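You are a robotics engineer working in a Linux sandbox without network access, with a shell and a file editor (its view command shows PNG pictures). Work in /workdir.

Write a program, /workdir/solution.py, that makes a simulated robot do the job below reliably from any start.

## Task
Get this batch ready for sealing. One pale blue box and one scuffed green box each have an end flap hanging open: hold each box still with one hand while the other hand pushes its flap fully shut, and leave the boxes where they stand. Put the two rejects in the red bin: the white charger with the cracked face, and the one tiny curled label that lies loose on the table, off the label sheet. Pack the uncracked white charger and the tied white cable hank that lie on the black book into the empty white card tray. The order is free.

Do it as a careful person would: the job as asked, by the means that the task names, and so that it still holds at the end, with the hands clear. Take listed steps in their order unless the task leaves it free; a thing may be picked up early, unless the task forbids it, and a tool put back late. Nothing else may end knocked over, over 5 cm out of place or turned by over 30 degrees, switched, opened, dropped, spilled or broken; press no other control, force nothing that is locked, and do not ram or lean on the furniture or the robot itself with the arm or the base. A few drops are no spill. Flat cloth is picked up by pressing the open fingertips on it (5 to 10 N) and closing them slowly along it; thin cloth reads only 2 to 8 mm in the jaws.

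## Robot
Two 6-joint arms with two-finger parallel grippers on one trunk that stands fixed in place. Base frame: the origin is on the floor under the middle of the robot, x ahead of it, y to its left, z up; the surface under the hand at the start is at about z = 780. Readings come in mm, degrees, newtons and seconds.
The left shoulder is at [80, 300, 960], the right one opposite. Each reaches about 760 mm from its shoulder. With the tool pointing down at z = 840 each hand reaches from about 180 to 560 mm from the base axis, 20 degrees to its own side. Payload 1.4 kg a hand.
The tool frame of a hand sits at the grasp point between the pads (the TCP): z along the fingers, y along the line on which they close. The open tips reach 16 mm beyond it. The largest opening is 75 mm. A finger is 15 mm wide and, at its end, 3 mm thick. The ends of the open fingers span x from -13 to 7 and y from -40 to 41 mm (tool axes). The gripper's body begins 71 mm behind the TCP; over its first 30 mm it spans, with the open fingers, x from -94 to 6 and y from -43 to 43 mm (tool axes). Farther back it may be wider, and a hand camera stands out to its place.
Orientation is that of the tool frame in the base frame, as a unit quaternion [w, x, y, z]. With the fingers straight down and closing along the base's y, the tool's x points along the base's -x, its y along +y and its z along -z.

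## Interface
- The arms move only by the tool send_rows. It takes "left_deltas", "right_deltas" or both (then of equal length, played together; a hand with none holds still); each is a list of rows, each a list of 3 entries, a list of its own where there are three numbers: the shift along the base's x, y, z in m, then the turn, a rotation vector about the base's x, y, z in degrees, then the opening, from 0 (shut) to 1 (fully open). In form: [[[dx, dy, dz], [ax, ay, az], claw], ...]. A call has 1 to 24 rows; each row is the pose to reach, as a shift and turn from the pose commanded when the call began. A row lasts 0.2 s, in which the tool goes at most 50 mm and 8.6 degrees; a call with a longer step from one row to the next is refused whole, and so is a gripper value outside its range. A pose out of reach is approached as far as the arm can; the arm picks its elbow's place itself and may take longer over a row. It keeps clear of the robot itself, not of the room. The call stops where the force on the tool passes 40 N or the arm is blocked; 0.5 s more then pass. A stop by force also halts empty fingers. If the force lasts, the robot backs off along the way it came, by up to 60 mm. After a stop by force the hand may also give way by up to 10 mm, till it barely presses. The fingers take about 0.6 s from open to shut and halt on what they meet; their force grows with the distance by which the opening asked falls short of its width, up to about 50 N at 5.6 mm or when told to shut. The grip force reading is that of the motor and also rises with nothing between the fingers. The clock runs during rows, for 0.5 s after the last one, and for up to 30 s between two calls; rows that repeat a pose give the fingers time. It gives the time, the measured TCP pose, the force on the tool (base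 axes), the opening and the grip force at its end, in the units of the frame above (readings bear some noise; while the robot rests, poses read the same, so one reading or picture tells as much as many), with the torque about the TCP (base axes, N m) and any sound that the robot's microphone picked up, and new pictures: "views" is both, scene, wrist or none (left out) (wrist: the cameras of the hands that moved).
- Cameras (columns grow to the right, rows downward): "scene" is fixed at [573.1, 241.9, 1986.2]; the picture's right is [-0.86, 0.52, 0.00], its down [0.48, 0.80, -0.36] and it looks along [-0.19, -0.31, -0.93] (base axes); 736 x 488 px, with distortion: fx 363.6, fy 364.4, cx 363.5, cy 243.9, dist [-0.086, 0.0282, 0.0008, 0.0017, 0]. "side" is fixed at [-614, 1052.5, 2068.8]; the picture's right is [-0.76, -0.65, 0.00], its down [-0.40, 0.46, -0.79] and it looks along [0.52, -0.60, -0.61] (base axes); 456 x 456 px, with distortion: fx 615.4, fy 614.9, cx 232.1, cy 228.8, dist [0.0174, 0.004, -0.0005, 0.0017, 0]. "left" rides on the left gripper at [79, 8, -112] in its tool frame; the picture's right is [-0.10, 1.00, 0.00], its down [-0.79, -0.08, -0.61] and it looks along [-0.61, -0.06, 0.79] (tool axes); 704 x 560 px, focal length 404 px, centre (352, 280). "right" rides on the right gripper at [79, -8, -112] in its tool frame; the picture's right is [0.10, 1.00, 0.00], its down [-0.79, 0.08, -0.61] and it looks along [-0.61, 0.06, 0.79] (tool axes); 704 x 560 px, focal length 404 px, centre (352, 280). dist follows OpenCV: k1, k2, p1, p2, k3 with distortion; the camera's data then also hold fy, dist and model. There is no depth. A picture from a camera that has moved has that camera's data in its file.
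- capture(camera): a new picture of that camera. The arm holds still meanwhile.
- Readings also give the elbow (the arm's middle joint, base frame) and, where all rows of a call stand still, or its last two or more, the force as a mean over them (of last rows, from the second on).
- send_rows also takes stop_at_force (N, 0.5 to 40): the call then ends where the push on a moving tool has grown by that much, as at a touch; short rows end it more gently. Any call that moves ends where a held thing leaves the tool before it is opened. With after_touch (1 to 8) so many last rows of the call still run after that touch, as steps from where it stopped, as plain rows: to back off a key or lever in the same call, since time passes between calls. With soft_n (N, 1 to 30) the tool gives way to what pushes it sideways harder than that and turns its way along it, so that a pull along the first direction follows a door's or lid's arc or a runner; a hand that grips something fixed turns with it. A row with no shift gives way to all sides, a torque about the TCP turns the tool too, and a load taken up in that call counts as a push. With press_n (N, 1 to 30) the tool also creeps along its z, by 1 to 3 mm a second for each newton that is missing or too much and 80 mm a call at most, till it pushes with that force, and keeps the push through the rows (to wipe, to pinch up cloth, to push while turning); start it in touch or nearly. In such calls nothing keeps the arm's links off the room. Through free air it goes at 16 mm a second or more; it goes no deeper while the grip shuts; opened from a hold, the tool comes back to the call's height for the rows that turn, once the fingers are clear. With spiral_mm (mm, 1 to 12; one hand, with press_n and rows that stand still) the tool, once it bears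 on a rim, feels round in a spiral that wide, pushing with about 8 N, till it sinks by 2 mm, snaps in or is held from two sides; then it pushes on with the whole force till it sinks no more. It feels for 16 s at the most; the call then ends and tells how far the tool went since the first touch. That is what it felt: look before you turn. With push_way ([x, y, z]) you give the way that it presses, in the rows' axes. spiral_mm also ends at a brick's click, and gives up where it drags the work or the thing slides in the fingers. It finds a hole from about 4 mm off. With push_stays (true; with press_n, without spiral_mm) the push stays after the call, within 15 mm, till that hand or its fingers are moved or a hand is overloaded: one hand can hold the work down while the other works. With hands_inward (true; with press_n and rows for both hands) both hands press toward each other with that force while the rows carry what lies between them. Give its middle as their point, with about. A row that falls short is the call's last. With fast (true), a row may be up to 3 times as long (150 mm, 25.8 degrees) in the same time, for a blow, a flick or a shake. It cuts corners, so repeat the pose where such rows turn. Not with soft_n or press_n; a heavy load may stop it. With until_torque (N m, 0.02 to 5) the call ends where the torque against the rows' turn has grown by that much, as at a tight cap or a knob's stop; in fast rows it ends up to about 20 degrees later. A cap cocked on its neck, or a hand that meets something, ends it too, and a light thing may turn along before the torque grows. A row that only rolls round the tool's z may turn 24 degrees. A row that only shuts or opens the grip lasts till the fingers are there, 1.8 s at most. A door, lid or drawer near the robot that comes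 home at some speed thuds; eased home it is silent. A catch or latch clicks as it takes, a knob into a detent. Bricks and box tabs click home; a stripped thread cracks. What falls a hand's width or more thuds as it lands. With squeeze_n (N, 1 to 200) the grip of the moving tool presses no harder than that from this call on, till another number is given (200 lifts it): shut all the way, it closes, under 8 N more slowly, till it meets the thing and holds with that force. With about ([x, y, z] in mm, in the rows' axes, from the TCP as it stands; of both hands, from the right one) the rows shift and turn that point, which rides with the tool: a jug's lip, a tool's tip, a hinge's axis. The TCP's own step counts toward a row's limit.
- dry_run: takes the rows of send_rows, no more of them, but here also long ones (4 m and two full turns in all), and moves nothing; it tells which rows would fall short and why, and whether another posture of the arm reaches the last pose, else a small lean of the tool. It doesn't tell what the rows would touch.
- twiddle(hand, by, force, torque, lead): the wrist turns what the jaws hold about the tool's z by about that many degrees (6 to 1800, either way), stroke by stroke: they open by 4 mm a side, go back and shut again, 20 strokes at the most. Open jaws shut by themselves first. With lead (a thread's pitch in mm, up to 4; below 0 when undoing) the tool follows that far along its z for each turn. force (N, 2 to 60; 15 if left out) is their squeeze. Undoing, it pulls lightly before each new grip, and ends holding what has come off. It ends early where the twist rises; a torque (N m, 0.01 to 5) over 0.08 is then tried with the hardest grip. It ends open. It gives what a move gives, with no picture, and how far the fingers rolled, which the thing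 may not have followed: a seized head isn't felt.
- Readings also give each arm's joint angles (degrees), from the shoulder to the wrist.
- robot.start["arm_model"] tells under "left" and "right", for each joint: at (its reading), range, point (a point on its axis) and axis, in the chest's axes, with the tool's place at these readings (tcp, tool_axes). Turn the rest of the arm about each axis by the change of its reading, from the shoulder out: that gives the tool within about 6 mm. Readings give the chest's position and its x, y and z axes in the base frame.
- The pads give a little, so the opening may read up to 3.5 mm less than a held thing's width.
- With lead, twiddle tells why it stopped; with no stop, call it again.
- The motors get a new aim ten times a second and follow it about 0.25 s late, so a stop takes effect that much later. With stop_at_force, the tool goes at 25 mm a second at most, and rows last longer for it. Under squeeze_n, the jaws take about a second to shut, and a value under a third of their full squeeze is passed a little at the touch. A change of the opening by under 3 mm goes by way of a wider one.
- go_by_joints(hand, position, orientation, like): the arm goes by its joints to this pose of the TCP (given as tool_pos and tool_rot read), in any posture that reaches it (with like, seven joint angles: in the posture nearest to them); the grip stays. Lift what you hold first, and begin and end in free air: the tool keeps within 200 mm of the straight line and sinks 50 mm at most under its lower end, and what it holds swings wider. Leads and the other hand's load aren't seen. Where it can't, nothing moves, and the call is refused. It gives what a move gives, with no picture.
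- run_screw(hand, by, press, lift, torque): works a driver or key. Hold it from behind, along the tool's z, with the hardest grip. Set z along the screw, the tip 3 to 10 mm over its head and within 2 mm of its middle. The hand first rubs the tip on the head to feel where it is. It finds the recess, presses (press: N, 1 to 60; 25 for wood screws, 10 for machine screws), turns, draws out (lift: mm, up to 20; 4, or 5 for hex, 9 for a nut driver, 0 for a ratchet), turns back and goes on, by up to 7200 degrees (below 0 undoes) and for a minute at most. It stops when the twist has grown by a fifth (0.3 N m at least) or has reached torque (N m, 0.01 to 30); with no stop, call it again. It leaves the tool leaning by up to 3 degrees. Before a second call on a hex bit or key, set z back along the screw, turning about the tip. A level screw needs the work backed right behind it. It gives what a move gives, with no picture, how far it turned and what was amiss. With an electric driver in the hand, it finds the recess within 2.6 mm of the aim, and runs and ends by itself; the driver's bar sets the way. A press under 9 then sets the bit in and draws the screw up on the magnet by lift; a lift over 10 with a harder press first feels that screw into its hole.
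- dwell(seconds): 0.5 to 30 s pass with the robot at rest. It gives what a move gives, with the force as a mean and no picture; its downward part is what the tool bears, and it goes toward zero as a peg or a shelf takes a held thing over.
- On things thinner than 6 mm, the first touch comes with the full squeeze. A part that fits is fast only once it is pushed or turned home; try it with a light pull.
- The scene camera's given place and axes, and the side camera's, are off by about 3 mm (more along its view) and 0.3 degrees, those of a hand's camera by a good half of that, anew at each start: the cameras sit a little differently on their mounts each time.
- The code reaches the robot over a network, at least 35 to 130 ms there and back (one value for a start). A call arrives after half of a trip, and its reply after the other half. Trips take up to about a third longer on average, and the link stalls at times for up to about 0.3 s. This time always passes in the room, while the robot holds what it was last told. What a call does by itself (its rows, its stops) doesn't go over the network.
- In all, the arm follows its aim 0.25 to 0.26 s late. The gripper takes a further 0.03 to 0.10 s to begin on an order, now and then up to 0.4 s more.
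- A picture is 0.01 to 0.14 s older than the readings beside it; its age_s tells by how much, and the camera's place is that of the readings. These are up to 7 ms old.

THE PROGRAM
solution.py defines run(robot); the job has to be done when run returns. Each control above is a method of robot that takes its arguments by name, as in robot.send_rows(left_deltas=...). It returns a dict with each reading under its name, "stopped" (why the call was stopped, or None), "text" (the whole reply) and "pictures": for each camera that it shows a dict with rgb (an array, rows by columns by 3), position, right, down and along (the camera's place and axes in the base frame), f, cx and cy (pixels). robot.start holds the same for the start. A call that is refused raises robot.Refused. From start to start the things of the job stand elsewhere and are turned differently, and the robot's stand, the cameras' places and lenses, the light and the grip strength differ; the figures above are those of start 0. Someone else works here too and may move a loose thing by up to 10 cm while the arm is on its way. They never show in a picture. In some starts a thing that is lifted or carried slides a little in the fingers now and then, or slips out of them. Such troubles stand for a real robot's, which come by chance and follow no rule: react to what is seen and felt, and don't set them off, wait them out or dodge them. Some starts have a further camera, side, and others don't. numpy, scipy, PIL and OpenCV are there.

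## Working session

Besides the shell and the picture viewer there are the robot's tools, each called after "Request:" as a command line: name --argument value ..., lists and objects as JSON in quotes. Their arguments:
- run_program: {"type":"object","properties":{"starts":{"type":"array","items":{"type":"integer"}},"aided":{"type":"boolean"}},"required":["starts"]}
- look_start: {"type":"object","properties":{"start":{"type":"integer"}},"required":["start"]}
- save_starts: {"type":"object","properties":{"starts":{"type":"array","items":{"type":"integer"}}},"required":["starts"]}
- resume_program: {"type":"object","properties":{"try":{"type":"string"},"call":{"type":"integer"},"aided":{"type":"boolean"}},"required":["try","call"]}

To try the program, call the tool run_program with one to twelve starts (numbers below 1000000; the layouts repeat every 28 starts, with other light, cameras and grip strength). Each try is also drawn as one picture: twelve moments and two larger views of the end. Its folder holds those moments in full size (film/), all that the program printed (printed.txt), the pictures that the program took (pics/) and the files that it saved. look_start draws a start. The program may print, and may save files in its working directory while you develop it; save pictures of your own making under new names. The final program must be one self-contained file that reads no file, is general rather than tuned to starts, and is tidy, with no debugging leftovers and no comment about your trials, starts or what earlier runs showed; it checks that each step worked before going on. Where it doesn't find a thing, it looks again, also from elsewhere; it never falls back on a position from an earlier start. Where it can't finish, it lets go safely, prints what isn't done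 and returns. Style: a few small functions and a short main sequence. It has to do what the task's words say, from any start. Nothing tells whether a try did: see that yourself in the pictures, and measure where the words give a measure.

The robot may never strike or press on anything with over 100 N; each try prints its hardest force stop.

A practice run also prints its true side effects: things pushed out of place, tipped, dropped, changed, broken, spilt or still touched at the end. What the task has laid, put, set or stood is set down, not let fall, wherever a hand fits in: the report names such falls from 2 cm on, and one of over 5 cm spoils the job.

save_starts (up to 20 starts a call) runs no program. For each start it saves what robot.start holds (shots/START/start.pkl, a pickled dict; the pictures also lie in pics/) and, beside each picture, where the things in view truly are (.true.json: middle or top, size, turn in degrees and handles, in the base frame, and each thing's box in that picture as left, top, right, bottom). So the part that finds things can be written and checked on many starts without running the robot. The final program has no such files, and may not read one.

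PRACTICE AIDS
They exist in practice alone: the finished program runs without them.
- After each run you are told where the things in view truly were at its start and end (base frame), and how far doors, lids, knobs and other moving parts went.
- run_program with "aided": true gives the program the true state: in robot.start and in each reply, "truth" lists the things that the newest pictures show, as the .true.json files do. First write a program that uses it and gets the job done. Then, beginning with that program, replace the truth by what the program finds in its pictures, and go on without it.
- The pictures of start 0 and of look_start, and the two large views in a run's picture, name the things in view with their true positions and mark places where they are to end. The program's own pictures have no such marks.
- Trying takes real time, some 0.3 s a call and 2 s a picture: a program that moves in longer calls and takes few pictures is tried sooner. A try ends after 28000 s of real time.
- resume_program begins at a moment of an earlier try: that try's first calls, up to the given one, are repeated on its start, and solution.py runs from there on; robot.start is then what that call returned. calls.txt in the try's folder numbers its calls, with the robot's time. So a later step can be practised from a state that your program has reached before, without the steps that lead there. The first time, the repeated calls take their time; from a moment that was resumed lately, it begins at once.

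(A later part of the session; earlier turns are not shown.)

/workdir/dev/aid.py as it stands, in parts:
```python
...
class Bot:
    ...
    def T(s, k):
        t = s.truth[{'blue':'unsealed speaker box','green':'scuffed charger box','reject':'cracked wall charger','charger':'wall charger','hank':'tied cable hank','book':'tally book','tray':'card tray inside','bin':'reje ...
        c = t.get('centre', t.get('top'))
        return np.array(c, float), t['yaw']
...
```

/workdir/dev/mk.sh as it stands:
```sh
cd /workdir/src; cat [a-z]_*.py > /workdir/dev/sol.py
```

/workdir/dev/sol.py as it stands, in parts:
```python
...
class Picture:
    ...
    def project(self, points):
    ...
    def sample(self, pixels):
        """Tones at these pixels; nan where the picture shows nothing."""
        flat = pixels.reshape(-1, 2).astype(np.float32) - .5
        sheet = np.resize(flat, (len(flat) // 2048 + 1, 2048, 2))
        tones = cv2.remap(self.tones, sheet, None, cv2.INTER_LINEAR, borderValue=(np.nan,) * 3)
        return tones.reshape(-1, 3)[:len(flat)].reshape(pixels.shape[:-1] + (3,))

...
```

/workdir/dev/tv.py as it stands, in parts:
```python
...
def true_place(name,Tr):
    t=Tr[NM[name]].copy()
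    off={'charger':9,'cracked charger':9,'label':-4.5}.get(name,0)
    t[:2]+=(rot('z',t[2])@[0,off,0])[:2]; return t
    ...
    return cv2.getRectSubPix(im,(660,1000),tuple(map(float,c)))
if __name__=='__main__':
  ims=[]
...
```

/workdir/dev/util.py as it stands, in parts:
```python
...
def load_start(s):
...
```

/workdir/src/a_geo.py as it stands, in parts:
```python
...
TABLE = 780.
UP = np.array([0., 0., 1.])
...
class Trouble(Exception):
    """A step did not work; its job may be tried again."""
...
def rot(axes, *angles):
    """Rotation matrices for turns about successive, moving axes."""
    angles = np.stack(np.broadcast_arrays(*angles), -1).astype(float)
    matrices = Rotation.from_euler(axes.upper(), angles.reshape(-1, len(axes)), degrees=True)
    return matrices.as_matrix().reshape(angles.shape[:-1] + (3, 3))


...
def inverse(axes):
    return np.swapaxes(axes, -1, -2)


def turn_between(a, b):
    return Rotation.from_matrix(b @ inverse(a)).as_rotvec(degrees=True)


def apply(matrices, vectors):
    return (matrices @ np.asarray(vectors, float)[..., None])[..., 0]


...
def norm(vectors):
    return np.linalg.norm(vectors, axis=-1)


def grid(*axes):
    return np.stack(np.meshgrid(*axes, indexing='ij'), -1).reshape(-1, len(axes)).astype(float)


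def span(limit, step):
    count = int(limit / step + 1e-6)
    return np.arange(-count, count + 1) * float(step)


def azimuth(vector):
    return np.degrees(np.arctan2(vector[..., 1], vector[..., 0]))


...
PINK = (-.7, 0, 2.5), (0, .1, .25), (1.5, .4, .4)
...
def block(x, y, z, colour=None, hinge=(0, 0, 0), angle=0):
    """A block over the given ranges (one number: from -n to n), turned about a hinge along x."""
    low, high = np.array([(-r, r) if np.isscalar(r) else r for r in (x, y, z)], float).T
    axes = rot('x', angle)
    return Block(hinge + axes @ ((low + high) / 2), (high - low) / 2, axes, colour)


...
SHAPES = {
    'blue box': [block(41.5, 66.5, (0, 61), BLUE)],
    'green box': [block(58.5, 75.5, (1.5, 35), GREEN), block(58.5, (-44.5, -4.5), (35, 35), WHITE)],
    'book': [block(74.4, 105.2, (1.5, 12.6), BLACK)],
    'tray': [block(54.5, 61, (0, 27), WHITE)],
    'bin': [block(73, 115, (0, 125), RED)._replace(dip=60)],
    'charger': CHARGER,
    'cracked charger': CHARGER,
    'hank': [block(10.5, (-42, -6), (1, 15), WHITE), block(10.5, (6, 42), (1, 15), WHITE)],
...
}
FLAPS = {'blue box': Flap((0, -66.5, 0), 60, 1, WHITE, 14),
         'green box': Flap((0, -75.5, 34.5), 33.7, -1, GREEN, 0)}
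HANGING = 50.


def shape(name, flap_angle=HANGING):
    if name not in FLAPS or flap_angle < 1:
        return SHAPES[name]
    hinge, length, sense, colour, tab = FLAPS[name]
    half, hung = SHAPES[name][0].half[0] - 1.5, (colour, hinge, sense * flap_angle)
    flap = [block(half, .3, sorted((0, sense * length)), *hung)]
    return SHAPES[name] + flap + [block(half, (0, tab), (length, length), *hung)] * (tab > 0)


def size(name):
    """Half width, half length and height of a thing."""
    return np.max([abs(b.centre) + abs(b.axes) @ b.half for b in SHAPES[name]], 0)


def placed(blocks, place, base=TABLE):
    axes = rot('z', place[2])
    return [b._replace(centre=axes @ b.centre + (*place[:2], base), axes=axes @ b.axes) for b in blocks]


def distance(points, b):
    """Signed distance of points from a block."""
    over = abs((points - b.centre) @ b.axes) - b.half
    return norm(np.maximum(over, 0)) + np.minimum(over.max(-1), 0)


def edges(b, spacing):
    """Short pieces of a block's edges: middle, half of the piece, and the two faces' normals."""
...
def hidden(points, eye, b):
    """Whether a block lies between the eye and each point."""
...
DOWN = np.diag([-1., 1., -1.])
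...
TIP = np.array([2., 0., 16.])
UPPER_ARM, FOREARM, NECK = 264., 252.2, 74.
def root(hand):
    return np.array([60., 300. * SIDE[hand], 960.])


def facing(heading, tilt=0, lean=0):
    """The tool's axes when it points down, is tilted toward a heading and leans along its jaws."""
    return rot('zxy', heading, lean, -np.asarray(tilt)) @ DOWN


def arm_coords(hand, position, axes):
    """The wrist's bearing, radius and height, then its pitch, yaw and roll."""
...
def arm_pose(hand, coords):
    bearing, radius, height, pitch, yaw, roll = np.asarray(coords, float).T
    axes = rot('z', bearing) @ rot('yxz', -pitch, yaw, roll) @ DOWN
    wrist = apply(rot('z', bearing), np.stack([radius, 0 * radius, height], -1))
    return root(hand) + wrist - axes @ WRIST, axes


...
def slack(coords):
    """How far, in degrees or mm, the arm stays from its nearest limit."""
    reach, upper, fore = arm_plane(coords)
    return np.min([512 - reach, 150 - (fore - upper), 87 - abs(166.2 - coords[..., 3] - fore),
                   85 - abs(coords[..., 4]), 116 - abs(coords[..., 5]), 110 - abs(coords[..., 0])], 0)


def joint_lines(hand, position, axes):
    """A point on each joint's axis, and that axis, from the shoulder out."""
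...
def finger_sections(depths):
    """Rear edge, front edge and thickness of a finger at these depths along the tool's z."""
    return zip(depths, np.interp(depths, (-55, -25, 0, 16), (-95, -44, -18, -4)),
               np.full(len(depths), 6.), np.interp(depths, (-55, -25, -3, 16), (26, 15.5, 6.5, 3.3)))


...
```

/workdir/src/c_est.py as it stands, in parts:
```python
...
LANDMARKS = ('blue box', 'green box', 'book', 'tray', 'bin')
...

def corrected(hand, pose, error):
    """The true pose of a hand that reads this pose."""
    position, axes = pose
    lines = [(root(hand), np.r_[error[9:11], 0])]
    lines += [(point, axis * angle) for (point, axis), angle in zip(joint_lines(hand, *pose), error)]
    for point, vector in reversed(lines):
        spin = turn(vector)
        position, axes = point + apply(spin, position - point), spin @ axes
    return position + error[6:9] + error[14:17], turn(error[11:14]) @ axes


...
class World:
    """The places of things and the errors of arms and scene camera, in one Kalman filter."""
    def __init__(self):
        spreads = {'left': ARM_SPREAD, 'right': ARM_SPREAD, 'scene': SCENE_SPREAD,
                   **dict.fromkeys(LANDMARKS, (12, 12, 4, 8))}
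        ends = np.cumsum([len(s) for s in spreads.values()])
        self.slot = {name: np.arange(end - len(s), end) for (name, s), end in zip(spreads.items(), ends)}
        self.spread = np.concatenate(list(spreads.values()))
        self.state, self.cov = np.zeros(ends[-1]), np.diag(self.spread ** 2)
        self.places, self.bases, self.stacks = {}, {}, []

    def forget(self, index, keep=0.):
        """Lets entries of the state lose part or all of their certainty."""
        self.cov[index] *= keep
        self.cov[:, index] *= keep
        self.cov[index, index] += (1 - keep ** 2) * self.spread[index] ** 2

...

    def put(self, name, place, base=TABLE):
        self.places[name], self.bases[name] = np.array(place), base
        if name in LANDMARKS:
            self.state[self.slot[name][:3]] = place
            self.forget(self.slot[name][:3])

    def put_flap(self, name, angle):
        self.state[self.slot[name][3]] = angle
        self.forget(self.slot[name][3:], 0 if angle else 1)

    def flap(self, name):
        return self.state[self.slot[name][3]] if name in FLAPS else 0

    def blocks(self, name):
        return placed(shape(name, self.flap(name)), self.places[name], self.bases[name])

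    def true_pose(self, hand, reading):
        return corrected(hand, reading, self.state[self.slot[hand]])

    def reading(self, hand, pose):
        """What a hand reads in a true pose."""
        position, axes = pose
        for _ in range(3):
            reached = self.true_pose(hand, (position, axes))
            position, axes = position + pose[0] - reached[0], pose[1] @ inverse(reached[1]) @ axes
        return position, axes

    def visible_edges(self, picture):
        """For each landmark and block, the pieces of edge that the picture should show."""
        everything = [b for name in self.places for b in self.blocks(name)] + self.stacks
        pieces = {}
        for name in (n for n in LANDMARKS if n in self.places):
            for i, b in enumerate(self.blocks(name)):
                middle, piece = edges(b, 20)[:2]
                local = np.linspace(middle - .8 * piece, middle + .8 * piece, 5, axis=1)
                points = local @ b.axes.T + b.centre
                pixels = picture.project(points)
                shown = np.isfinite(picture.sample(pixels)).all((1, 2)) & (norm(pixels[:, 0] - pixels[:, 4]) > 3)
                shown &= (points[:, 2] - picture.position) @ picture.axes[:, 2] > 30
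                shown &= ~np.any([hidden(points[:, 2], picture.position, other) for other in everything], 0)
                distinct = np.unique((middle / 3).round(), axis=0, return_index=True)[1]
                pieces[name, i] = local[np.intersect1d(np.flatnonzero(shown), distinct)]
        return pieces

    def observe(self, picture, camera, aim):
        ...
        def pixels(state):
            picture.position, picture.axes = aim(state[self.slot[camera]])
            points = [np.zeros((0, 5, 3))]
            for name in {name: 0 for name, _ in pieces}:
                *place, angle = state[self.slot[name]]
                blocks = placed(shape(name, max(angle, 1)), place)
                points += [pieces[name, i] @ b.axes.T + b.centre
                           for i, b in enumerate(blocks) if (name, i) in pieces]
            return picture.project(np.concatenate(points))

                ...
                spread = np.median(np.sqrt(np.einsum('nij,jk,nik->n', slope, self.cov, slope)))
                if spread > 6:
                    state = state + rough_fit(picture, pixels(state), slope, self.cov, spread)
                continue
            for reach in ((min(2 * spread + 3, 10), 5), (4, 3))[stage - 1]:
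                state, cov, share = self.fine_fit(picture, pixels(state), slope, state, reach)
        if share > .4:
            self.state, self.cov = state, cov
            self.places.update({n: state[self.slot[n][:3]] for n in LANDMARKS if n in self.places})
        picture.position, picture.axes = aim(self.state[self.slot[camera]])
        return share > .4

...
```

View /workdir/m.png

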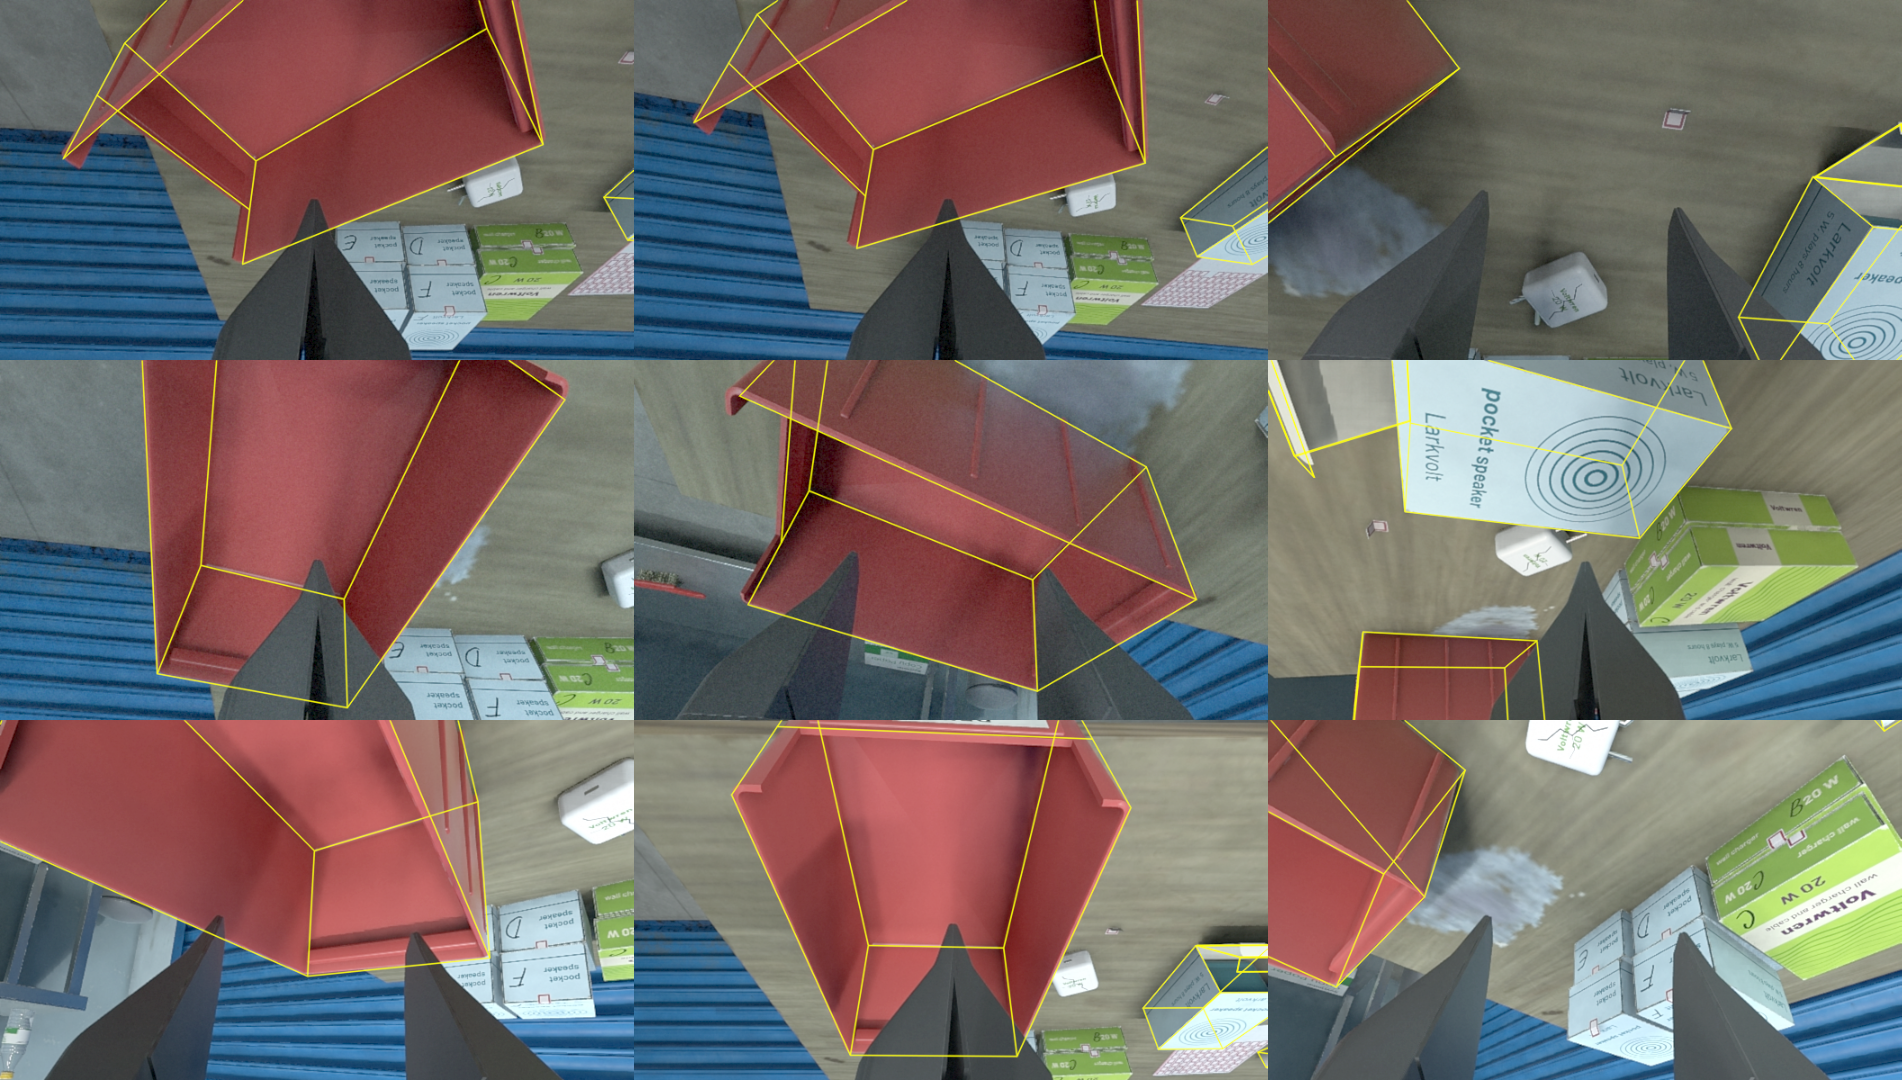

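```bash
cd /workdir/src; python3 - <<'E'
c=open('c_est.py').read()
c=c.replace("dict.fromkeys(LANDMARKS, (12, 12, 4, 8))","dict.fromkeys(LANDMARKS, (12, 12, 4))")
c=c.replace("self.places, self.bases, self.stacks = {}, {}, []","self.places, self.bases, self.stacks = {}, {}, []\n        self.flaps = dict.fromkeys(FLAPS, HANGING)")
i=c.index("    def put(self"); j=c.index("    def true_pose")
c=c[:i]+'''    def put(self, name, place, base=TABLE):
        self.places[name], self.bases[name] = np.array(place), base
        if name in LANDMARKS:
            self.state[self.slot[name]] = place
            self.forget(self.slot[name])

    def point(self, name, local=(0, 0, 0)):
        """A point of a thing, given in its own axes."""
        x, y, yaw = self.places[name]
        return np.asarray(local) @ rot('z', yaw).T + (x, y, self.bases[name])

    def blocks(self, name):
        return placed(shape(name, self.flaps.get(name, 0)), self.places[name], self.bases[name])

    def covers(self, name, points, margin=0):
        """Whether points lie over a thing's footprint."""
        if name not in self.places:
            return np.zeros(len(points), bool)
        local = np.c_[points[:, :2] - self.places[name][:2], points[:, 0] * 0] @ rot('z', self.places[name][2])
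        return (abs(local[:, :2]) < size(name)[:2] + margin).all(1)

    def support(self, points):
        """The height of what a small thing would lie on at these points."""
        return TABLE + sum(rise * self.covers(name, points) for name, rise in SUPPORTS.items())

    def obstacles(self):
        """Blocks to stay clear of. What the fingertips may come down on is set a little lower."""
        found = ROOM + self.stacks
        for name, place in self.places.items():
            blocks = SOLIDS.get(name, shape(name, self.flaps.get(name, 0)))
            found = found + placed(blocks, place, self.bases[name])
        return found

'''+c[j:]
c=c.replace("""            for i, b in enumerate(self.blocks(name)):
                middle, piece = edges(b, 20)[:2]
                local = np.linspace(middle - .8 * piece, middle + .8 * piece, 5, axis=1)
                points = local @ b.axes.T + b.centre
                pixels = picture.project(points)
                shown = np.isfinite(picture.sample(pixels)).all((1, 2)) & (norm(pixels[:, 0] - pixels[:, 4]) > 3)
                shown &= (points[:, 2] - picture.position) @ picture.axes[:, 2] > 30
                shown &= ~np.any([hidden(points[:, 2], picture.position, other) for other in everything], 0)
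                distinct = np.unique((middle / 3).round(), axis=0, return_index=True)[1]
                pieces[name, i] = local[np.intersect1d(np.flatnonzero(shown), distinct)]
        return pieces
""","""            points = self.point(name, OUTLINES[name])
            pixels = picture.project(points)
            shown = np.isfinite(picture.sample(pixels)).all((1, 2)) & (norm(pixels[:, 0] - pixels[:, 4]) > 3)
            shown &= (points[:, 2] - picture.position) @ picture.axes[:, 2] > 30
            shown &= ~np.any([hidden(points[:, 2], picture.position, b) for b in everything], 0)
            pieces[name] = OUTLINES[name][shown]
        return pieces
""").replace("For each landmark and block, the pieces","For each landmark, the pieces")
c=c.replace("""            for name in {name: 0 for name, _ in pieces}:
                *place, angle = state[self.slot[name]]
                blocks = placed(shape(name, max(angle, 1)), place)
                points += [pieces[name, i] @ b.axes.T + b.centre
                           for i, b in enumerate(blocks) if (name, i) in pieces]
""","""            for name, local in pieces.items():
                x, y, yaw = state[self.slot[name]]
                points.append(local @ rot('z', yaw).T + (x, y, TABLE))
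""").replace("state[self.slot[n][:3]]","state[self.slot[n]]")
c=c.replace('''def corrected(''','''def outline(name):
    """Five points on each short piece of a thing's edges."""
    middle, piece = np.concatenate([edges(b, 20)[:2] + [[b.centre], [0 * UP]] for b in SHAPES[name]], 1)
    distinct = np.unique((middle / 3).round(), axis=0, return_index=True)[1]
    return np.linspace(middle - .8 * piece, middle + .8 * piece, 5, axis=1)[distinct]


OUTLINES = {name: outline(name) for name in LANDMARKS}


def corrected(''')
open('c_est.py','w').write(c)
a=open('a_geo.py').read()
a=a.replace("block(half, (0, tab), (length","block(half - 2, (0, tab), (length").replace("WHITE, 14)","WHITE, 13)")
a=a.replace("HANGING = 50.\n","""HANGING = 50.
SUPPORTS = {'book': 13, 'tray': 2, 'bin': 4}
# What the hands keep clear of, where that differs from what the cameras see.
SOLIDS = {
    'book': [block(75, 105, (-20, 8))],
    'tray': [block(x, 67, (-20, 27)) for x in ((-60, -52), (52, 60))]
            + [block(60, y, (-20, 27)) for y in ((-67, -59), (59, 67))],
    'bin': [block(x, 117, (-20, 125)) for x in ((-78, -68), (68, 78))]
           + [block(x, (-119, -108), (0, 125)) for x in ((-78, -56), (56, 78))]
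           + [block(78, (99, 117), (-20, 125)), block(78, (-119, -107), (-20, 67))],
    'label': [],
}
ROOM = [block(2000, 2000, (0, TABLE - 5)), block((-100, 180), 430, (TABLE, 900))]
""")
open('a_geo.py','w').write(a)
E
cat > d_plan.py <<'E'
# ---------------------------------------------------------------- planning

# A plan holds poses from high above down to the goal, and the opening to come down with.
Plan = namedtuple('Plan', 'poses width cost')
# A held thing: its name, and its origin and axes in the tool frame.
Load = namedtuple('Load', 'name origin axes')
PAD = np.array([-1., 0., 6.])
GRIP_WIDTH = {'charger': 46, 'cracked charger': 46, 'hank': 18, 'label': 0}


def corners(name):
    return np.concatenate([grid(*[np.linspace(-h, h, 2 + int(h / 12)) for h in b.half]) @ b.axes.T + b.centre
                           for b in SHAPES[name] if b.colour is not PINK])


def hand_balls(width, load=None):
    """The hand, and what it holds, as centres and radii in the tool frame."""
    fingers = [(x, side * (width / 2 + y), z, 0)
               for z, rear, front, thick in finger_sections((16, 9, 1, -8, -17, -26, -36, -46, -55))
               for x in np.linspace(rear, front, 2 + int((front - rear) / 24))
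               for side in (-1, 1) for y in (0, thick)]
    balls = np.concatenate([
        fingers, grid(np.linspace(-91, 2, 7), np.linspace(-1, 1, 7) * (width / 2 + 22), [-62], [6]),
        grid(np.linspace(-87, -2, 6), span(38, 19), (-76, -94), [9]),
        grid([-44], [0], (-115, -145, -175), [34]), grid((5, 25, 45, 65), [0], [-117], [11]),
        [(84, 0, -119, 19)]])
    balls[:, 3] += .03 * (16 - balls[:, 2])
    if load:
        held = corners(load.name) @ load.axes.T + load.origin
        balls = np.r_[balls, np.c_[held, np.zeros(len(held))]]
    return balls[:, :3], balls[:, 3]


def body_balls(hand, positions, axes, balls):
    """The hand's balls at these poses, with wrist and forearm."""
    (_, _), (_, _), (elbow, _), (neck, _), (wrist, ahead), _ = joint_lines(hand, positions, axes)
    arm = np.stack([wrist + 75 * ahead, wrist + 35 * ahead, *np.linspace(neck, elbow, 6)], 1)
    return (np.concatenate([balls[0] @ inverse(axes) + positions[:, None], arm], 1),
            np.r_[balls[1], np.full(8, 42.)])


def clearance(hand, positions, axes, balls, obstacles, other=None):
    """The room, up to 30 mm, that the arm has at each pose, also from the other arm's balls."""
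    centres, radii = body_balls(hand, positions, axes, balls)
    room = np.full(centres.shape[:2], 30.) + radii
    for b in obstacles:
        near = (centres[..., 2] < b.centre[2] + abs(b.axes[2]) @ b.half + room)
        room[near] = np.minimum(room[near], distance(centres[near], b))
    if other is not None:
        gaps, index = cKDTree(other[0]).query(centres, distance_upper_bound=130)
        room = np.minimum(room, gaps - np.r_[other[1], 0][index] - 15)
    return (room - radii).min(1)


def within_reach(hand, coords):
    """The same arm coordinates, drawn in as far as the arm's length asks."""
    coords, pitch = np.array(coords), np.radians(coords[..., 3])
    level = np.sqrt(np.maximum(496 ** 2 - (coords[..., 2] + NECK * np.cos(pitch)) ** 2, 0))
    coords[..., 1] = np.minimum(coords[..., 1], level + 20 + NECK * np.sin(pitch))
    return coords


def way_in(hand, positions, axes, heights, upright):
    """Poses at these heights over goals: straight above them up to a height, then drawn back."""
    back = axes[..., 2] * (1, 1, 0)
    poses = []
    for height in heights:
        pose = positions + height * UP - back * max(height - upright, 0), axes
        poses.append(arm_pose(hand, within_reach(hand, arm_coords(hand, *pose))) if height > upright else pose)
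    return poses


def choose(world, hand, stages, cost, room):
    """The cheapest way through the stages, counting the arm's limits and tight room.

    stages(index) gives poses, the goal last, and room(index) the clearance, for some candidates.
    """
    index = np.arange(len(cost))
    index = index[np.isfinite(cost) & (slack(arm_coords(hand, *stages(index)[-1])) > -20)]
    best, lowest = None, np.inf
    if len(index):
        goal = stages(index)[-1]
        spare = slack(arm_coords(hand, *world.reading(hand, goal)))
        cost = (cost[index] + 12 * np.exp(-spare / 6))[spare > 0]
        index, cost = index[spare > 0][np.argsort(cost)], np.sort(cost)
    for first in range(0, min(len(index), 6000), 100):
        batch = index[first:first + 100]
        if cost[first] > lowest:
            break
        spare = np.min([slack(arm_coords(hand, *world.reading(hand, pose))) for pose in stages(batch)], 0)
        free = room(batch)
        total = np.where((free > 0) & (spare > 0), cost[first:first + 100] + 30 * np.exp(-free / 3), np.inf)
        if total.min() < lowest:
            best, lowest = batch[total.argmin()], total.min()
    if best is None:
        raise Trouble('the %s hand has no way there' % hand)
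    return best, lowest


def plan_descent(arm, positions, axes, cost, width, heights, upright, obstacles=None, other=None):
    """The best of these goals to come down to from above."""
    world, balls = arm.world, hand_balls(width, arm.load)
    obstacles = world.obstacles() if obstacles is None else obstacles

    def stages(index):
        return way_in(arm.hand, positions[index], axes[index], heights, upright)

    def room(index):
        return np.min([clearance(arm.hand, *pose, balls, obstacles, other) for pose in stages(index)], 0)

    cost = cost + .03 * norm(turn_between(arm.pose[1], axes))
    best, cost = choose(world, arm.hand, stages, cost, room)
    return Plan([(p[0], a[0]) for p, a in stages([best])], width, cost)


def plan_view(arm, target, twist=0, tilt=10, away=110):
    """A pose from which the hand's camera looks down on a point."""
    bearing = azimuth(target - root(arm.hand))
    twists, tilts, aways = grid(span(80, 10), np.arange(0, 51, 5), np.arange(70, 260, 15)).T
    axes = facing(bearing + twists, tilts)
    positions = target - axes[..., 2] * aways[:, None]
    cost = .1 * abs(twists - twist) + .15 * abs(tilts - tilt) + .05 * abs(aways - away)
    tall = [b._replace(half=b.half + 25) for b in arm.world.obstacles()]
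    return plan_descent(arm, positions, axes, cost, 75, (0,), 0, tall).poses[0]


def plan_grasp(arm, name, tilt_wanted):
    """A grasp from above, across the thing's width, or across the label's curl."""
    world, flat = arm.world, name == 'label'
    flips, tilts, leans = grid((0, 180), np.arange(-20, 56, 5), span(16, 4)).T
    axes = facing(world.places[name][2] + flips + 90 * (not flat), tilts, leans)
    middle = world.point(name, (0, -1.5, 0) if flat else (0, 0, size(name)[2] / 2))
    positions = middle - axes @ (TIP if flat else PAD)
    cost = .25 * abs(tilts - tilt_wanted) + (1 + flat) * .7 * abs(leans)
    plans = []
    for gap, price in ((20, 0), (12, 5)):
        width = GRIP_WIDTH[name] + gap
        tips = grid((-4, 6), (-width / 2 - 2, width / 2 + 2), [16]) @ inverse(axes) + positions[:, None]
        lift = np.maximum(world.bases[name] + (1 if flat else 3) - tips[..., 2].min(1), 0)
        try:
            plans.append(plan_descent(arm, positions + lift[:, None] * UP, axes, cost + price, width,
                                      (95, size(name)[2] + 14, size(name)[2] / 2, 0), 42))
        except Trouble as trouble:
            failure = trouble
    if not plans:
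        raise failure
    return min(plans, key=lambda plan: plan.cost)


def tray_spots(world, name):
    """Headings in the tray's axes, points for the thing's middle, and what each costs."""
    first = not any(world.covers('tray', place[None])[0] for other, place in world.places.items()
                    if other in GRIP_WIDTH)
    quarter, skew, along, aside = grid((0, 90, 180, 270), span(12, 6), span(8, 8), span(39, 3)).T
    points = apply(rot('z', quarter), np.c_[along, aside, 0 * aside])
    cost = .2 * abs(skew) + .1 * abs(along) - 1.5 * abs(aside) * first
    return quarter + skew, points, np.where(abs(aside) > 5, cost, np.inf)


def bin_spots():
    """Headings in the bin's axes, points for the gripper's middle, and what each costs."""
    quarter, skew, x, y, drop = grid((0, 90, 180, 270), span(20, 10), span(10, 10), span(60, 15), (0, 14, 34)).T
    return quarter + skew, np.c_[x, y, drop], .1 * abs(skew) + .1 * abs(x) + .03 * abs(y) + 2 * drop


def plan_set_down(arm, container):
    """A pose that sets the held thing on the floor of the tray or the bin."""
    world, load, deep = arm.world, arm.load, container == 'bin'
    headings, points, costs = bin_spots() if deep else tray_spots(world, load.name)
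    slants = grid(np.arange(-10, 41, 10), span(16, 16)) if deep else grid(np.arange(0, 56, 5), span(30, 10))
    spot, slant = grid(np.flatnonzero(np.isfinite(costs)), np.arange(len(slants))).astype(int).T
    axes = facing(world.places[container][2] + headings[spot], *slants[slant].T)
    width = GRIP_WIDTH[load.name] + (16 if load.name == 'label' else 7)
    held = corners(load.name) @ load.axes.T + load.origin
    middle = (held.min(0) + held.max(0)) / 2
    positions = world.point(container, points[spot]) - axes @ ((-44, 0, -45) if deep else middle)
    tips = grid((-4, 6), (-width / 2 - 3, width / 2 + 3), [17.5])
    lowest = (axes[:, 2] @ np.r_[held, tips].T).min(1)
    positions[:, 2] = TABLE + SUPPORTS[container] + points[spot, 2] - lowest
    fall = axes[:, 2] @ middle - lowest - size(load.name)[2] / 2
    cost = costs[spot] + fall * (.5 if deep else 1.2) + .1 * abs(slants[slant, 1])
    rim = size(container)[2]
    heights = (rim + 25, rim - 20, 70, 35, 0) if deep else (95, rim + 10, rim / 2, 0)
    return plan_descent(arm, positions, axes, cost, width, heights, 75 if deep else 42)


def tilt_for(world, hand, container):
    """About the least tilt of the tool with which the hand reaches into a container."""
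    tilts = np.arange(0, 51, 5)
    target = world.point(container, (0, 0, 20))
    axes = facing(azimuth(target - root(hand)), tilts)
    short = slack(arm_coords(hand, target - axes @ PAD, axes)) < 25
    return 0 if container == 'bin' else min(5 * short.sum(), 45)


def flap_track(name, angles):
    """Where, in a box's axes, a fingertip bears on the flap as it stands at these angles."""
    hinge, length, sense = FLAPS[name][:3]
    radius, below = (length, 12) if sense > 0 else (length - 8, 0)
    return hinge + apply(rot('x', sense * np.asarray(angles)), (0, 0, sense * radius)) - below * UP


def plan_push(arm, name):
    """A way for the shut fingers to go tip first along the flap's arc, from above to shut."""
    world, balls = arm.world, hand_balls(0)
    inward = rot('z', world.places[name][2])[:, 1]
    twists, tilts, leans, aside = grid(span(90, 10), np.arange(0, 56, 5), span(40, 10), span(15, 15)).T
    axes = facing(azimuth(inward) + twists, tilts, leans)
    fingers = balls[0][balls[1] < 1.3]
    forward = inward @ axes @ fingers.T
    lead = forward[:, fingers[:, 2] > 15].max(1) - forward[:, fingers[:, 2] < -5].max(1)
    offset = aside[:, None] * np.cross(inward, UP) - axes @ TIP - 3 * inward
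    track = world.point(name, flap_track(name, np.linspace(HANGING + 18, 0, 9)))
    start = track[0] - 8 * inward
    obstacles = [b for b in world.obstacles() if not any(
        np.allclose(b.centre, part.centre) for part in world.blocks(name)[1:])]

    def stages(index):
        return (way_in(arm.hand, start + offset[index], axes[index], (70, 0), 0)
                + [(point + offset[index], axes[index]) for point in track])

    def room(index):
        poses = stages(index)
        poses = [poses[0], poses[1], poses[6], (poses[-1][0] - 7 * inward, poses[-1][1])]
        return np.min([clearance(arm.hand, *pose, balls, obstacles) for pose in poses], 0)

    cost = 3 * np.maximum(3 - lead, 0) + .03 * abs(twists) + .08 * abs(leans) + .1 * abs(aside) + .05 * tilts
    best, cost = choose(world, arm.hand, stages, cost + .03 * norm(turn_between(arm.pose[1], axes)), room)
    return Plan([(p[0], a[0]) for p, a in stages([best])], 0, cost)


def swept(hand, plan):
    """The balls that an arm fills along a plan."""
    poses = plan.poses[:2] + plan.poses[2::4]
    centres, radii = body_balls(hand, *map(np.array, zip(*poses)), hand_balls(plan.width))
    return centres.reshape(-1, 3), np.tile(radii, len(poses))


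def plan_hold(arm, name, other):
    """A pose with both fingertips on a box's top, clear of the other arm."""
    half_x, half_y, top = size(name)
    headings, tilts, x, y = grid(np.arange(0, 360, 15), np.arange(0, 51, 5), span(half_x - 24, 17),
                                 span(half_y - 24, 14)).T
    axes = facing(headings, tilts)
    positions = arm.world.point(name, np.c_[x, y, np.full(len(x), top + 7)]) - axes @ (5, 0, 16)
    return plan_descent(arm, positions, axes, .1 * tilts + .1 * abs(x) + .03 * abs(y), 24, (65, 0), 0,
                        other=other)


def plan_route(arm, goal, width, other):
    """The lowest way over everything from the present pose to a goal, in steps of one row."""
    hand, balls, obstacles = arm.hand, hand_balls(width, arm.load), arm.world.obstacles()
    ends = np.array([arm_coords(hand, *arm.pose), arm_coords(hand, *goal)])
    best, widest = None, -np.inf
    for level in (None, 0, 40, 80, 130, 190):
        over = ends.copy()
        if level is not None:
            over[:, 2] = max(ends[:, 2].min() + level, min(ends[:, 2].max(), 150))
            over[:, 2] = np.maximum(over[:, 2], ends[:, 2])
            over = within_reach(hand, over)
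        turns = [ends[0], *over, ends[1]]
        coords = np.concatenate([rows_between(hand, a, b) for a, b in zip(turns, turns[1:])])
        positions, axes = arm_pose(hand, coords)
        away = np.minimum(norm(positions - arm.pose[0]), norm(positions - goal[0]))
        room = (clearance(hand, positions, axes, balls, obstacles, other) - np.minimum(away / 4 - 4, 22)).min()
        room = min(room, slack(coords).min() - min(slack(ends).min(), 4) + 3)
        if room > widest:
            best, widest = (positions, axes), room
        if room > 0:
            break
    if widest < -12:
        raise Trouble('the %s hand finds no free way' % hand)
    return best


def rows_between(hand, a, b):
    positions, axes = arm_pose(hand, np.linspace(a, b, 41))
    steps = max(norm(np.diff(positions, axis=0)).max() / 32, norm(turn_between(axes[:-1], axes[1:])).max() / 6.5)
    return np.linspace(a, b, int(np.ceil(40 * steps - 1e-6)) + 1)[1:]


E
cd ../dev; sh mk.sh; cat > tp.py <<'E'
from tv import *
import sys
class FA:
    def __init__(s,w,h): s.world=w; s.hand=h; s.load=None; s.pose=arm_pose(h,np.array([0,300,150,10,0,0.]))
def mkworld(s):
    d,Tr=load_start(s); W=World()
    for n in SHAPES: W.put(n,true_place(n,Tr),793 if n in('charger','hank') else TABLE)
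    o=Tr['blue'][:2]-[470,-110]
    W.stacks=placed([block(85,66,(0,74))],(680+o[0],-160+o[1],5))+placed([block(76,98,(0,122))],(675+o[0],-375+o[1],3))
    return W
def desc(a,pl,k=-1):
    p,R=pl.poses[k]; e=Rotation.from_matrix(R@DOWN).as_euler('ZXY',degrees=True)
    return 'c%.0f t%.0f l%.0f z%.0f sl%.0f rm%.0f'%(pl.cost,-e[2],e[1],p[2],slack(arm_coords(a.hand,p,R)),min(clearance(a.hand,p[None],R[None],hand_balls(pl.width,a.load),a.world.obstacles())[0] for p,R in pl.poses))
def carry(W,h,n,c):
    a=FA(W,h); out=n[:5]+': '
    try:
        g=plan_grasp(a,n,tilt_for(W,h,c)); out+=desc(a,g)
        p,R=g.poses[-1]; a.load=Load(n,(W.point(n)-p)@R,R.T@rot('z',W.places[n][2])); del W.places[n]; a.pose=g.poses[0]
        q=plan_set_down(a,c); out+=' > '+desc(a,q); plan_route(a,q.poses[0],q.width,None)
        p,R=q.poses[-1]; A=R@a.load.axes; out+=' d%.0f'%np.degrees(np.arccos(min(A[2,2],1)))
        W.put(n,np.r_[(p+R@a.load.origin)[:2],azimuth(A[:,0])],782)
    except Trouble as t: out+=' !!! '+str(t)
    return out
def flap(W,n):
    res=[]
    for p,h in(('right','left'),('left','right')):
        try:
            a,b=FA(W,p),FA(W,h); x=plan_push(a,n); y=plan_hold(b,n,swept(p,x)); res.append((x.cost+y.cost,n[:5]+' '+p[0]+' '+desc(a,x,1)+' hold '+desc(b,y)))
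        except Trouble: pass
    W.flaps[n]=0
    return min(res)[1] if res else n+' !!!'
if __name__=='__main__':
  for s in (map(int,sys.argv[2:]) if sys.argv[2:] else [s for s in range(28) if s!=17]):
    W=mkworld(s); t0=time.time(); m=sys.argv[1]; o=[]
    if 'b' in m: o+=[carry(W,'right',n,'bin') for n in('label','cracked charger')]
    if 't' in m: o+=[carry(W,'left',n,'tray') for n in('charger','hank')]
    if 'f' in m: o+=[flap(W,n) for n in FLAPS]
    print(s,' | '.join(o),'%.0fs'%(time.time()-t0),flush=True)
E
(python3 tp.py t > o1.txt 2>&1 &  python3 tp.py b > o2.txt 2>&1; wait); cat o1.txt o2.txt
```

```text
0 charg: c4 t5 l0 z812 sl37 rm8 > c-34 t5 l0 z801 sl38 rm1 d0 | hank: c2 t5 l0 z812 sl45 rm8 > c5 t5 l0 z800 sl28 rm7 d0 9s
1 charg: c4 t20 l0 z813 sl35 rm8 > c-41 t20 l0 z801 sl32 rm1 d0 | hank: c3 t20 l0 z813 sl32 rm8 > c9 t20 l10 z803 sl27 rm7 d10 9s
2 charg: c4 t-0 l0 z812 sl23 rm8 > c-38 t-0 l0 z800 sl17 rm1 d0 | hank: c3 t-0 l0 z812 sl24 rm8 > c5 t-0 l0 z800 sl15 rm7 d0 10s
3 charg: c4 t10 l0 z813 sl28 rm8 > c-36 t10 l0 z801 sl37 rm1 d0 | hank: c3 t10 l0 z813 sl42 rm8 > c3 t10 l0 z801 sl23 rm7 d0 8s
4 charg: c3 t30 l0 z813 sl52 rm8 > c-40 t30 l0 z801 sl33 rm1 d0 | hank: c5 t30 l0 z813 sl43 rm8 > c6 t30 l10 z803 sl23 rm7 d10 7s
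5 charg: c3 t15 l0 z813 sl44 rm8 > c-38 t15 l0 z801 sl37 rm1 d0 | hank: c3 t15 l0 z813 sl51 rm8 > c6 t15 l0 z801 sl18 rm7 d0 10s
6 charg: c3 t35 l0 z813 sl52 rm8 > c-41 t35 l0 z801 sl48 rm1 d0 | hank: c5 t35 l-0 z813 sl42 rm8 > c4 t35 l0 z801 sl37 rm7 d0 6s
7 charg: c5 t25 l0 z813 sl38 rm8 > c-34 t25 l0 z801 sl54 rm1 d0 | hank: c3 t25 l0 z813 sl65 rm8 > c3 t25 l0 z801 sl33 rm7 d0 7s
8 charg: c3 t20 l0 z813 sl52 rm8 > c-42 t20 l0 z801 sl44 rm1 d0 | hank: c3 t20 l0 z813 sl33 rm8 > c3 t20 l0 z801 sl24 rm7 d0 8s
9 charg: c3 t35 l0 z813 sl52 rm8 > c-29 t35 l30 z812 sl16 rm5 d30 | hank: c5 t35 l0 z813 sl21 rm8 > c11 t35 l0 z801 sl41 rm5 d0 12s
10 charg: c3 t20 l0 z813 sl54 rm8 > c-42 t20 l-0 z801 sl42 rm1 d0 | hank: c12 t20 l-8 z816 sl17 rm7 > c6 t20 l-10 z804 sl41 rm7 d2 7s
11 charg: c3 t5 l0 z812 sl40 rm8 > c-38 t5 l0 z801 sl34 rm1 d0 | hank: c3 t5 l0 z812 sl40 rm8 > c3 t5 l0 z800 sl25 rm7 d0 6s
12 charg: c2 t5 l0 z812 sl29 rm8 > c-38 t5 l0 z801 sl34 rm1 d0 | hank: c5 t5 l0 z812 sl36 rm8 > c3 t5 l0 z800 sl27 rm7 d0 9s
13 charg: c5 t45 l0 z812 sl23 rm8 > c-34 t45 l0 z800 sl13 rm1 d0 | hank: c3 t45 l-0 z812 sl52 rm8 > c8 t50 l0 z803 sl16 rm7 d5 4s
14 charg: c3 t35 l0 z813 sl57 rm8 > c-42 t35 l0 z801 sl29 rm1 d0 | hank: c3 t35 l0 z813 sl69 rm8 > c4 t35 l0 z801 sl29 rm7 d0 4s
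15 charg: c3 t30 l0 z813 sl60 rm8 > c-35 t30 l0 z801 sl41 rm1 d0 | hank: c4 t30 l0 z813 sl34 rm8 > c6 t30 l0 z801 sl9 rm7 d0 5s
16 charg: c5 t20 l0 z813 sl22 rm8 > c-37 t20 l0 z801 sl28 rm1 d0 | hank: c2 t20 l0 z813 sl47 rm8 > c9 t20 l0 z801 sl35 rm4 d0 9s
18 charg: c4 t20 l0 z813 sl40 rm8 > c-36 t20 l0 z801 sl34 rm1 d0 | hank: c5 t20 l0 z813 sl28 rm8 > c6 t20 l10 z803 sl26 rm7 d10 6s
19 charg: c3 t30 l0 z813 sl63 rm8 > c-36 t30 l0 z801 sl45 rm1 d0 | hank: c3 t30 l0 z813 sl65 rm8 > c3 t30 l0 z801 sl30 rm7 d0 5s
20 charg: c5 t5 l0 z812 sl42 rm8 > c-38 t5 l0 z801 sl29 rm1 d0 | hank: c2 t5 l0 z812 sl44 rm8 > c3 t5 l0 z800 sl24 rm7 d0 7s
21 charg: c8 t-0 l0 z812 sl11 rm8 > c-37 t-0 l0 z800 sl21 rm1 d0 | hank: c4 t5 l0 z812 sl27 rm8 > c4 t5 l0 z800 sl26 rm7 d0 5s
22 charg: c4 t15 l0 z813 sl39 rm8 > c-34 t15 l0 z801 sl33 rm1 d0 | hank: c2 t15 l0 z813 sl56 rm8 > c7 t15 l-10 z803 sl37 rm7 d10 7s
23 charg: c5 t15 l0 z813 sl43 rm8 > c-34 t15 l0 z801 sl44 rm1 d0 | hank: c5 t15 l0 z813 sl37 rm8 > c5 t15 l0 z801 sl36 rm7 d0 6s
24 charg: c3 t20 l0 z813 sl48 rm8 > c-40 t20 l0 z801 sl35 rm1 d0 | hank: c3 t20 l0 z813 sl56 rm8 > c4 t20 l0 z801 sl28 rm7 d0 6s
25 charg: c4 t45 l0 z812 sl43 rm8 > c-30 t55 l0 z803 sl10 rm1 d10 | hank: c3 t45 l-0 z812 sl60 rm8 > c14 t55 l0 z806 sl13 rm7 d10 2s
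26 charg: c4 t30 l0 z813 sl28 rm8 > c-35 t30 l0 z801 sl51 rm1 d0 | hank: c4 t30 l0 z813 sl22 rm8 > c5 t30 l0 z801 sl43 rm7 d0 5s
27 charg: c3 t25 l0 z813 sl53 rm8 > c-33 t25 l0 z801 sl20 rm1 d0 | hank: c5 t25 l0 z813 sl29 rm8 > c10 t25 l-20 z805 sl15 rm8 d20 8s
0 label: c7 t-0 l0 z797 sl43 rm6 > c8 t-10 l0 z802 sl40 rm5 d10 | crack: c13 t35 l0 z800 sl55 rm8 > c9 t-0 l0 z818 sl40 rm9 d35 4s
1 label: c7 t-0 l0 z797 sl32 rm6 > c19 t-10 l16 z804 sl6 rm4 d19 | crack: c12 t25 l-4 z802 sl33 rm7 > c29 t-10 l16 z824 sl6 rm4 d40 4s
2 label: c7 t-0 l0 z797 sl49 rm6 > c4 t-0 l0 z802 sl40 rm10 d0 | crack: c5 t10 l0 z800 sl43 rm8 > c1 t10 l0 z803 sl53 rm9 d0 2s
3 label: c10 t10 l0 z798 sl36 rm6 > c5 t10 l0 z802 sl49 rm9 d0 | crack: c3 t-0 l0 z799 sl29 rm8 > c2 t-0 l0 z802 sl35 rm9 d0 2s
4 label: c7 t-0 l0 z797 sl25 rm6 > c9 t-10 l0 z802 sl17 rm8 d10 | crack: c11 t20 l0 z800 sl16 rm8 > c12 t30 l16 z812 sl26 rm9 d19 4s
5 label: c7 t-0 l0 z797 sl41 rm6 > c4 t-0 l0 z802 sl40 rm10 d0 | crack: c4 t-0 l0 z799 sl24 rm8 > c2 t-0 l0 z802 sl40 rm9 d0 2s
6 label: c7 t-0 l0 z797 sl41 rm6 > c9 t20 l16 z805 sl21 rm10 d25 | crack: c9 t25 l0 z800 sl59 rm8 > c14 t30 l16 z810 sl22 rm9 d17 4s
7 label: c7 t-0 l0 z797 sl33 rm6 > c4 t-10 l0 z802 sl28 rm9 d10 | crack: c5 t-0 l0 z799 sl30 rm8 > c13 t-0 l16 z809 sl27 rm8 d16 5s
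8 label: c7 t-0 l0 z797 sl36 rm6 > c3 t10 l0 z802 sl27 rm9 d10 | crack: c6 t10 l0 z800 sl18 rm8 > c3 t10 l0 z803 sl27 rm9 d0 2s
9 label: c23 t-5 l-8 z799 sl35 rm4 > c5 t-10 l0 z805 sl18 rm9 d9 | crack: c4 t5 l0 z799 sl25 rm8 > c5 t-0 l0 z805 sl42 rm9 d5 2s
10 label: c14 t20 l0 z798 sl9 rm6 > c3 t20 l0 z802 sl56 rm9 d0 | crack: c12 t-15 l0 z799 sl9 rm8 > c9 t10 l0 z812 sl39 rm9 d25 2s
11 label: c7 t-0 l0 z797 sl34 rm6 > c10 t-10 l16 z804 sl25 rm7 d19 | crack: c8 t15 l0 z800 sl52 rm8 > c18 t-0 l16 z815 sl37 rm6 d22 9s
12 label: c7 t-0 l0 z797 sl43 rm6 > c4 t-0 l0 z802 sl15 rm10 d0 | crack: c4 t5 l0 z799 sl38 rm8 > c8 t-0 l0 z805 sl9 rm9 d5 3s
13 label: c13 t-0 l-4 z798 sl33 rm6 > c9 t-10 l-16 z804 sl14 rm8 d16 | crack: c15 t15 l-12 z807 sl26 rm7 > c18 t-0 l-16 z818 sl4 rm8 d15 4s
14 label: c18 t-0 l4 z798 sl31 rm3 > c4 t-10 l0 z802 sl33 rm9 d11 | crack: c7 t10 l0 z800 sl29 rm8 > c2 t10 l0 z803 sl23 rm9 d0 2s
15 label: c7 t-0 l0 z797 sl32 rm6 > c9 t-10 l0 z802 sl32 rm5 d10 | crack: c7 t-0 l0 z799 sl12 rm8 > c13 t-10 l16 z812 sl33 rm5 d19 7s
16 label: c7 t-0 l0 z797 sl36 rm6 > c4 t-0 l0 z802 sl40 rm10 d0 | crack: c15 t20 l-8 z805 sl23 rm8 > c3 t20 l0 z811 sl56 rm9 d8 2s
18 label: c11 t15 l0 z798 sl35 rm6 > c12 t-10 l-16 z806 sl35 rm6 d29 | crack: c11 t-0 l4 z801 sl23 rm5 > c14 t-0 l0 z806 sl35 rm3 d4 10s
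19 label: c7 t-0 l0 z797 sl32 rm6 > c2 t-0 l0 z802 sl40 rm10 d0 | crack: c13 t15 l-8 z805 sl17 rm8 > c6 t20 l0 z813 sl50 rm9 d9 2s
20 label: c7 t-0 l0 z797 sl43 rm6 > c3 t-0 l0 z802 sl14 rm10 d0 | crack: c17 t30 l-8 z805 sl56 rm7 > c10 t20 l0 z815 sl11 rm9 d13 2s
21 label: c7 t-0 l0 z797 sl43 rm6 > c5 t10 l0 z802 sl42 rm9 d10 | crack: c6 t10 l0 z800 sl27 rm8 > c4 t10 l0 z803 sl42 rm9 d0 2s
22 label: c7 t-0 l0 z797 sl43 rm6 > c9 t-10 l0 z802 sl7 rm9 d10 | crack: c15 t35 l-4 z802 sl27 rm8 > c12 t10 l0 z817 sl39 rm6 d25 7s
23 label: c7 t-0 l0 z797 sl34 rm6 > c6 t-10 l0 z802 sl45 rm7 d10 | crack: c16 t50 l0 z798 sl31 rm8 > c12 t10 l0 z820 sl42 rm6 d40 4s
24 label: c8 t5 l0 z797 sl23 rm6 > c2 t10 l0 z802 sl33 rm9 d5 | crack: c11 t30 l0 z800 sl64 rm8 > c1 t30 l0 z803 sl49 rm9 d0 2s
25 label: c8 t5 l0 z797 sl30 rm6 > c4 t-0 l0 z802 sl44 rm9 d5 | crack: c4 t5 l0 z799 sl26 rm8 > c3 t-0 l0 z805 sl44 rm9 d5 2s
26 label: c11 t15 l0 z798 sl19 rm6 > c5 t-10 l0 z804 sl22 rm9 d25 | crack: c6 t10 l0 z800 sl16 rm7 > c13 t0 l-16 z813 sl21 rm8 d19 5s
27 label: c11 t15 l0 z798 sl19 rm6 > c8 t-10 l0 z804 sl33 rm5 d25 | crack: c11 t10 l0 z800 sl17 rm4 > c11 t-0 l0 z808 sl35 rm5 d10 6s
```

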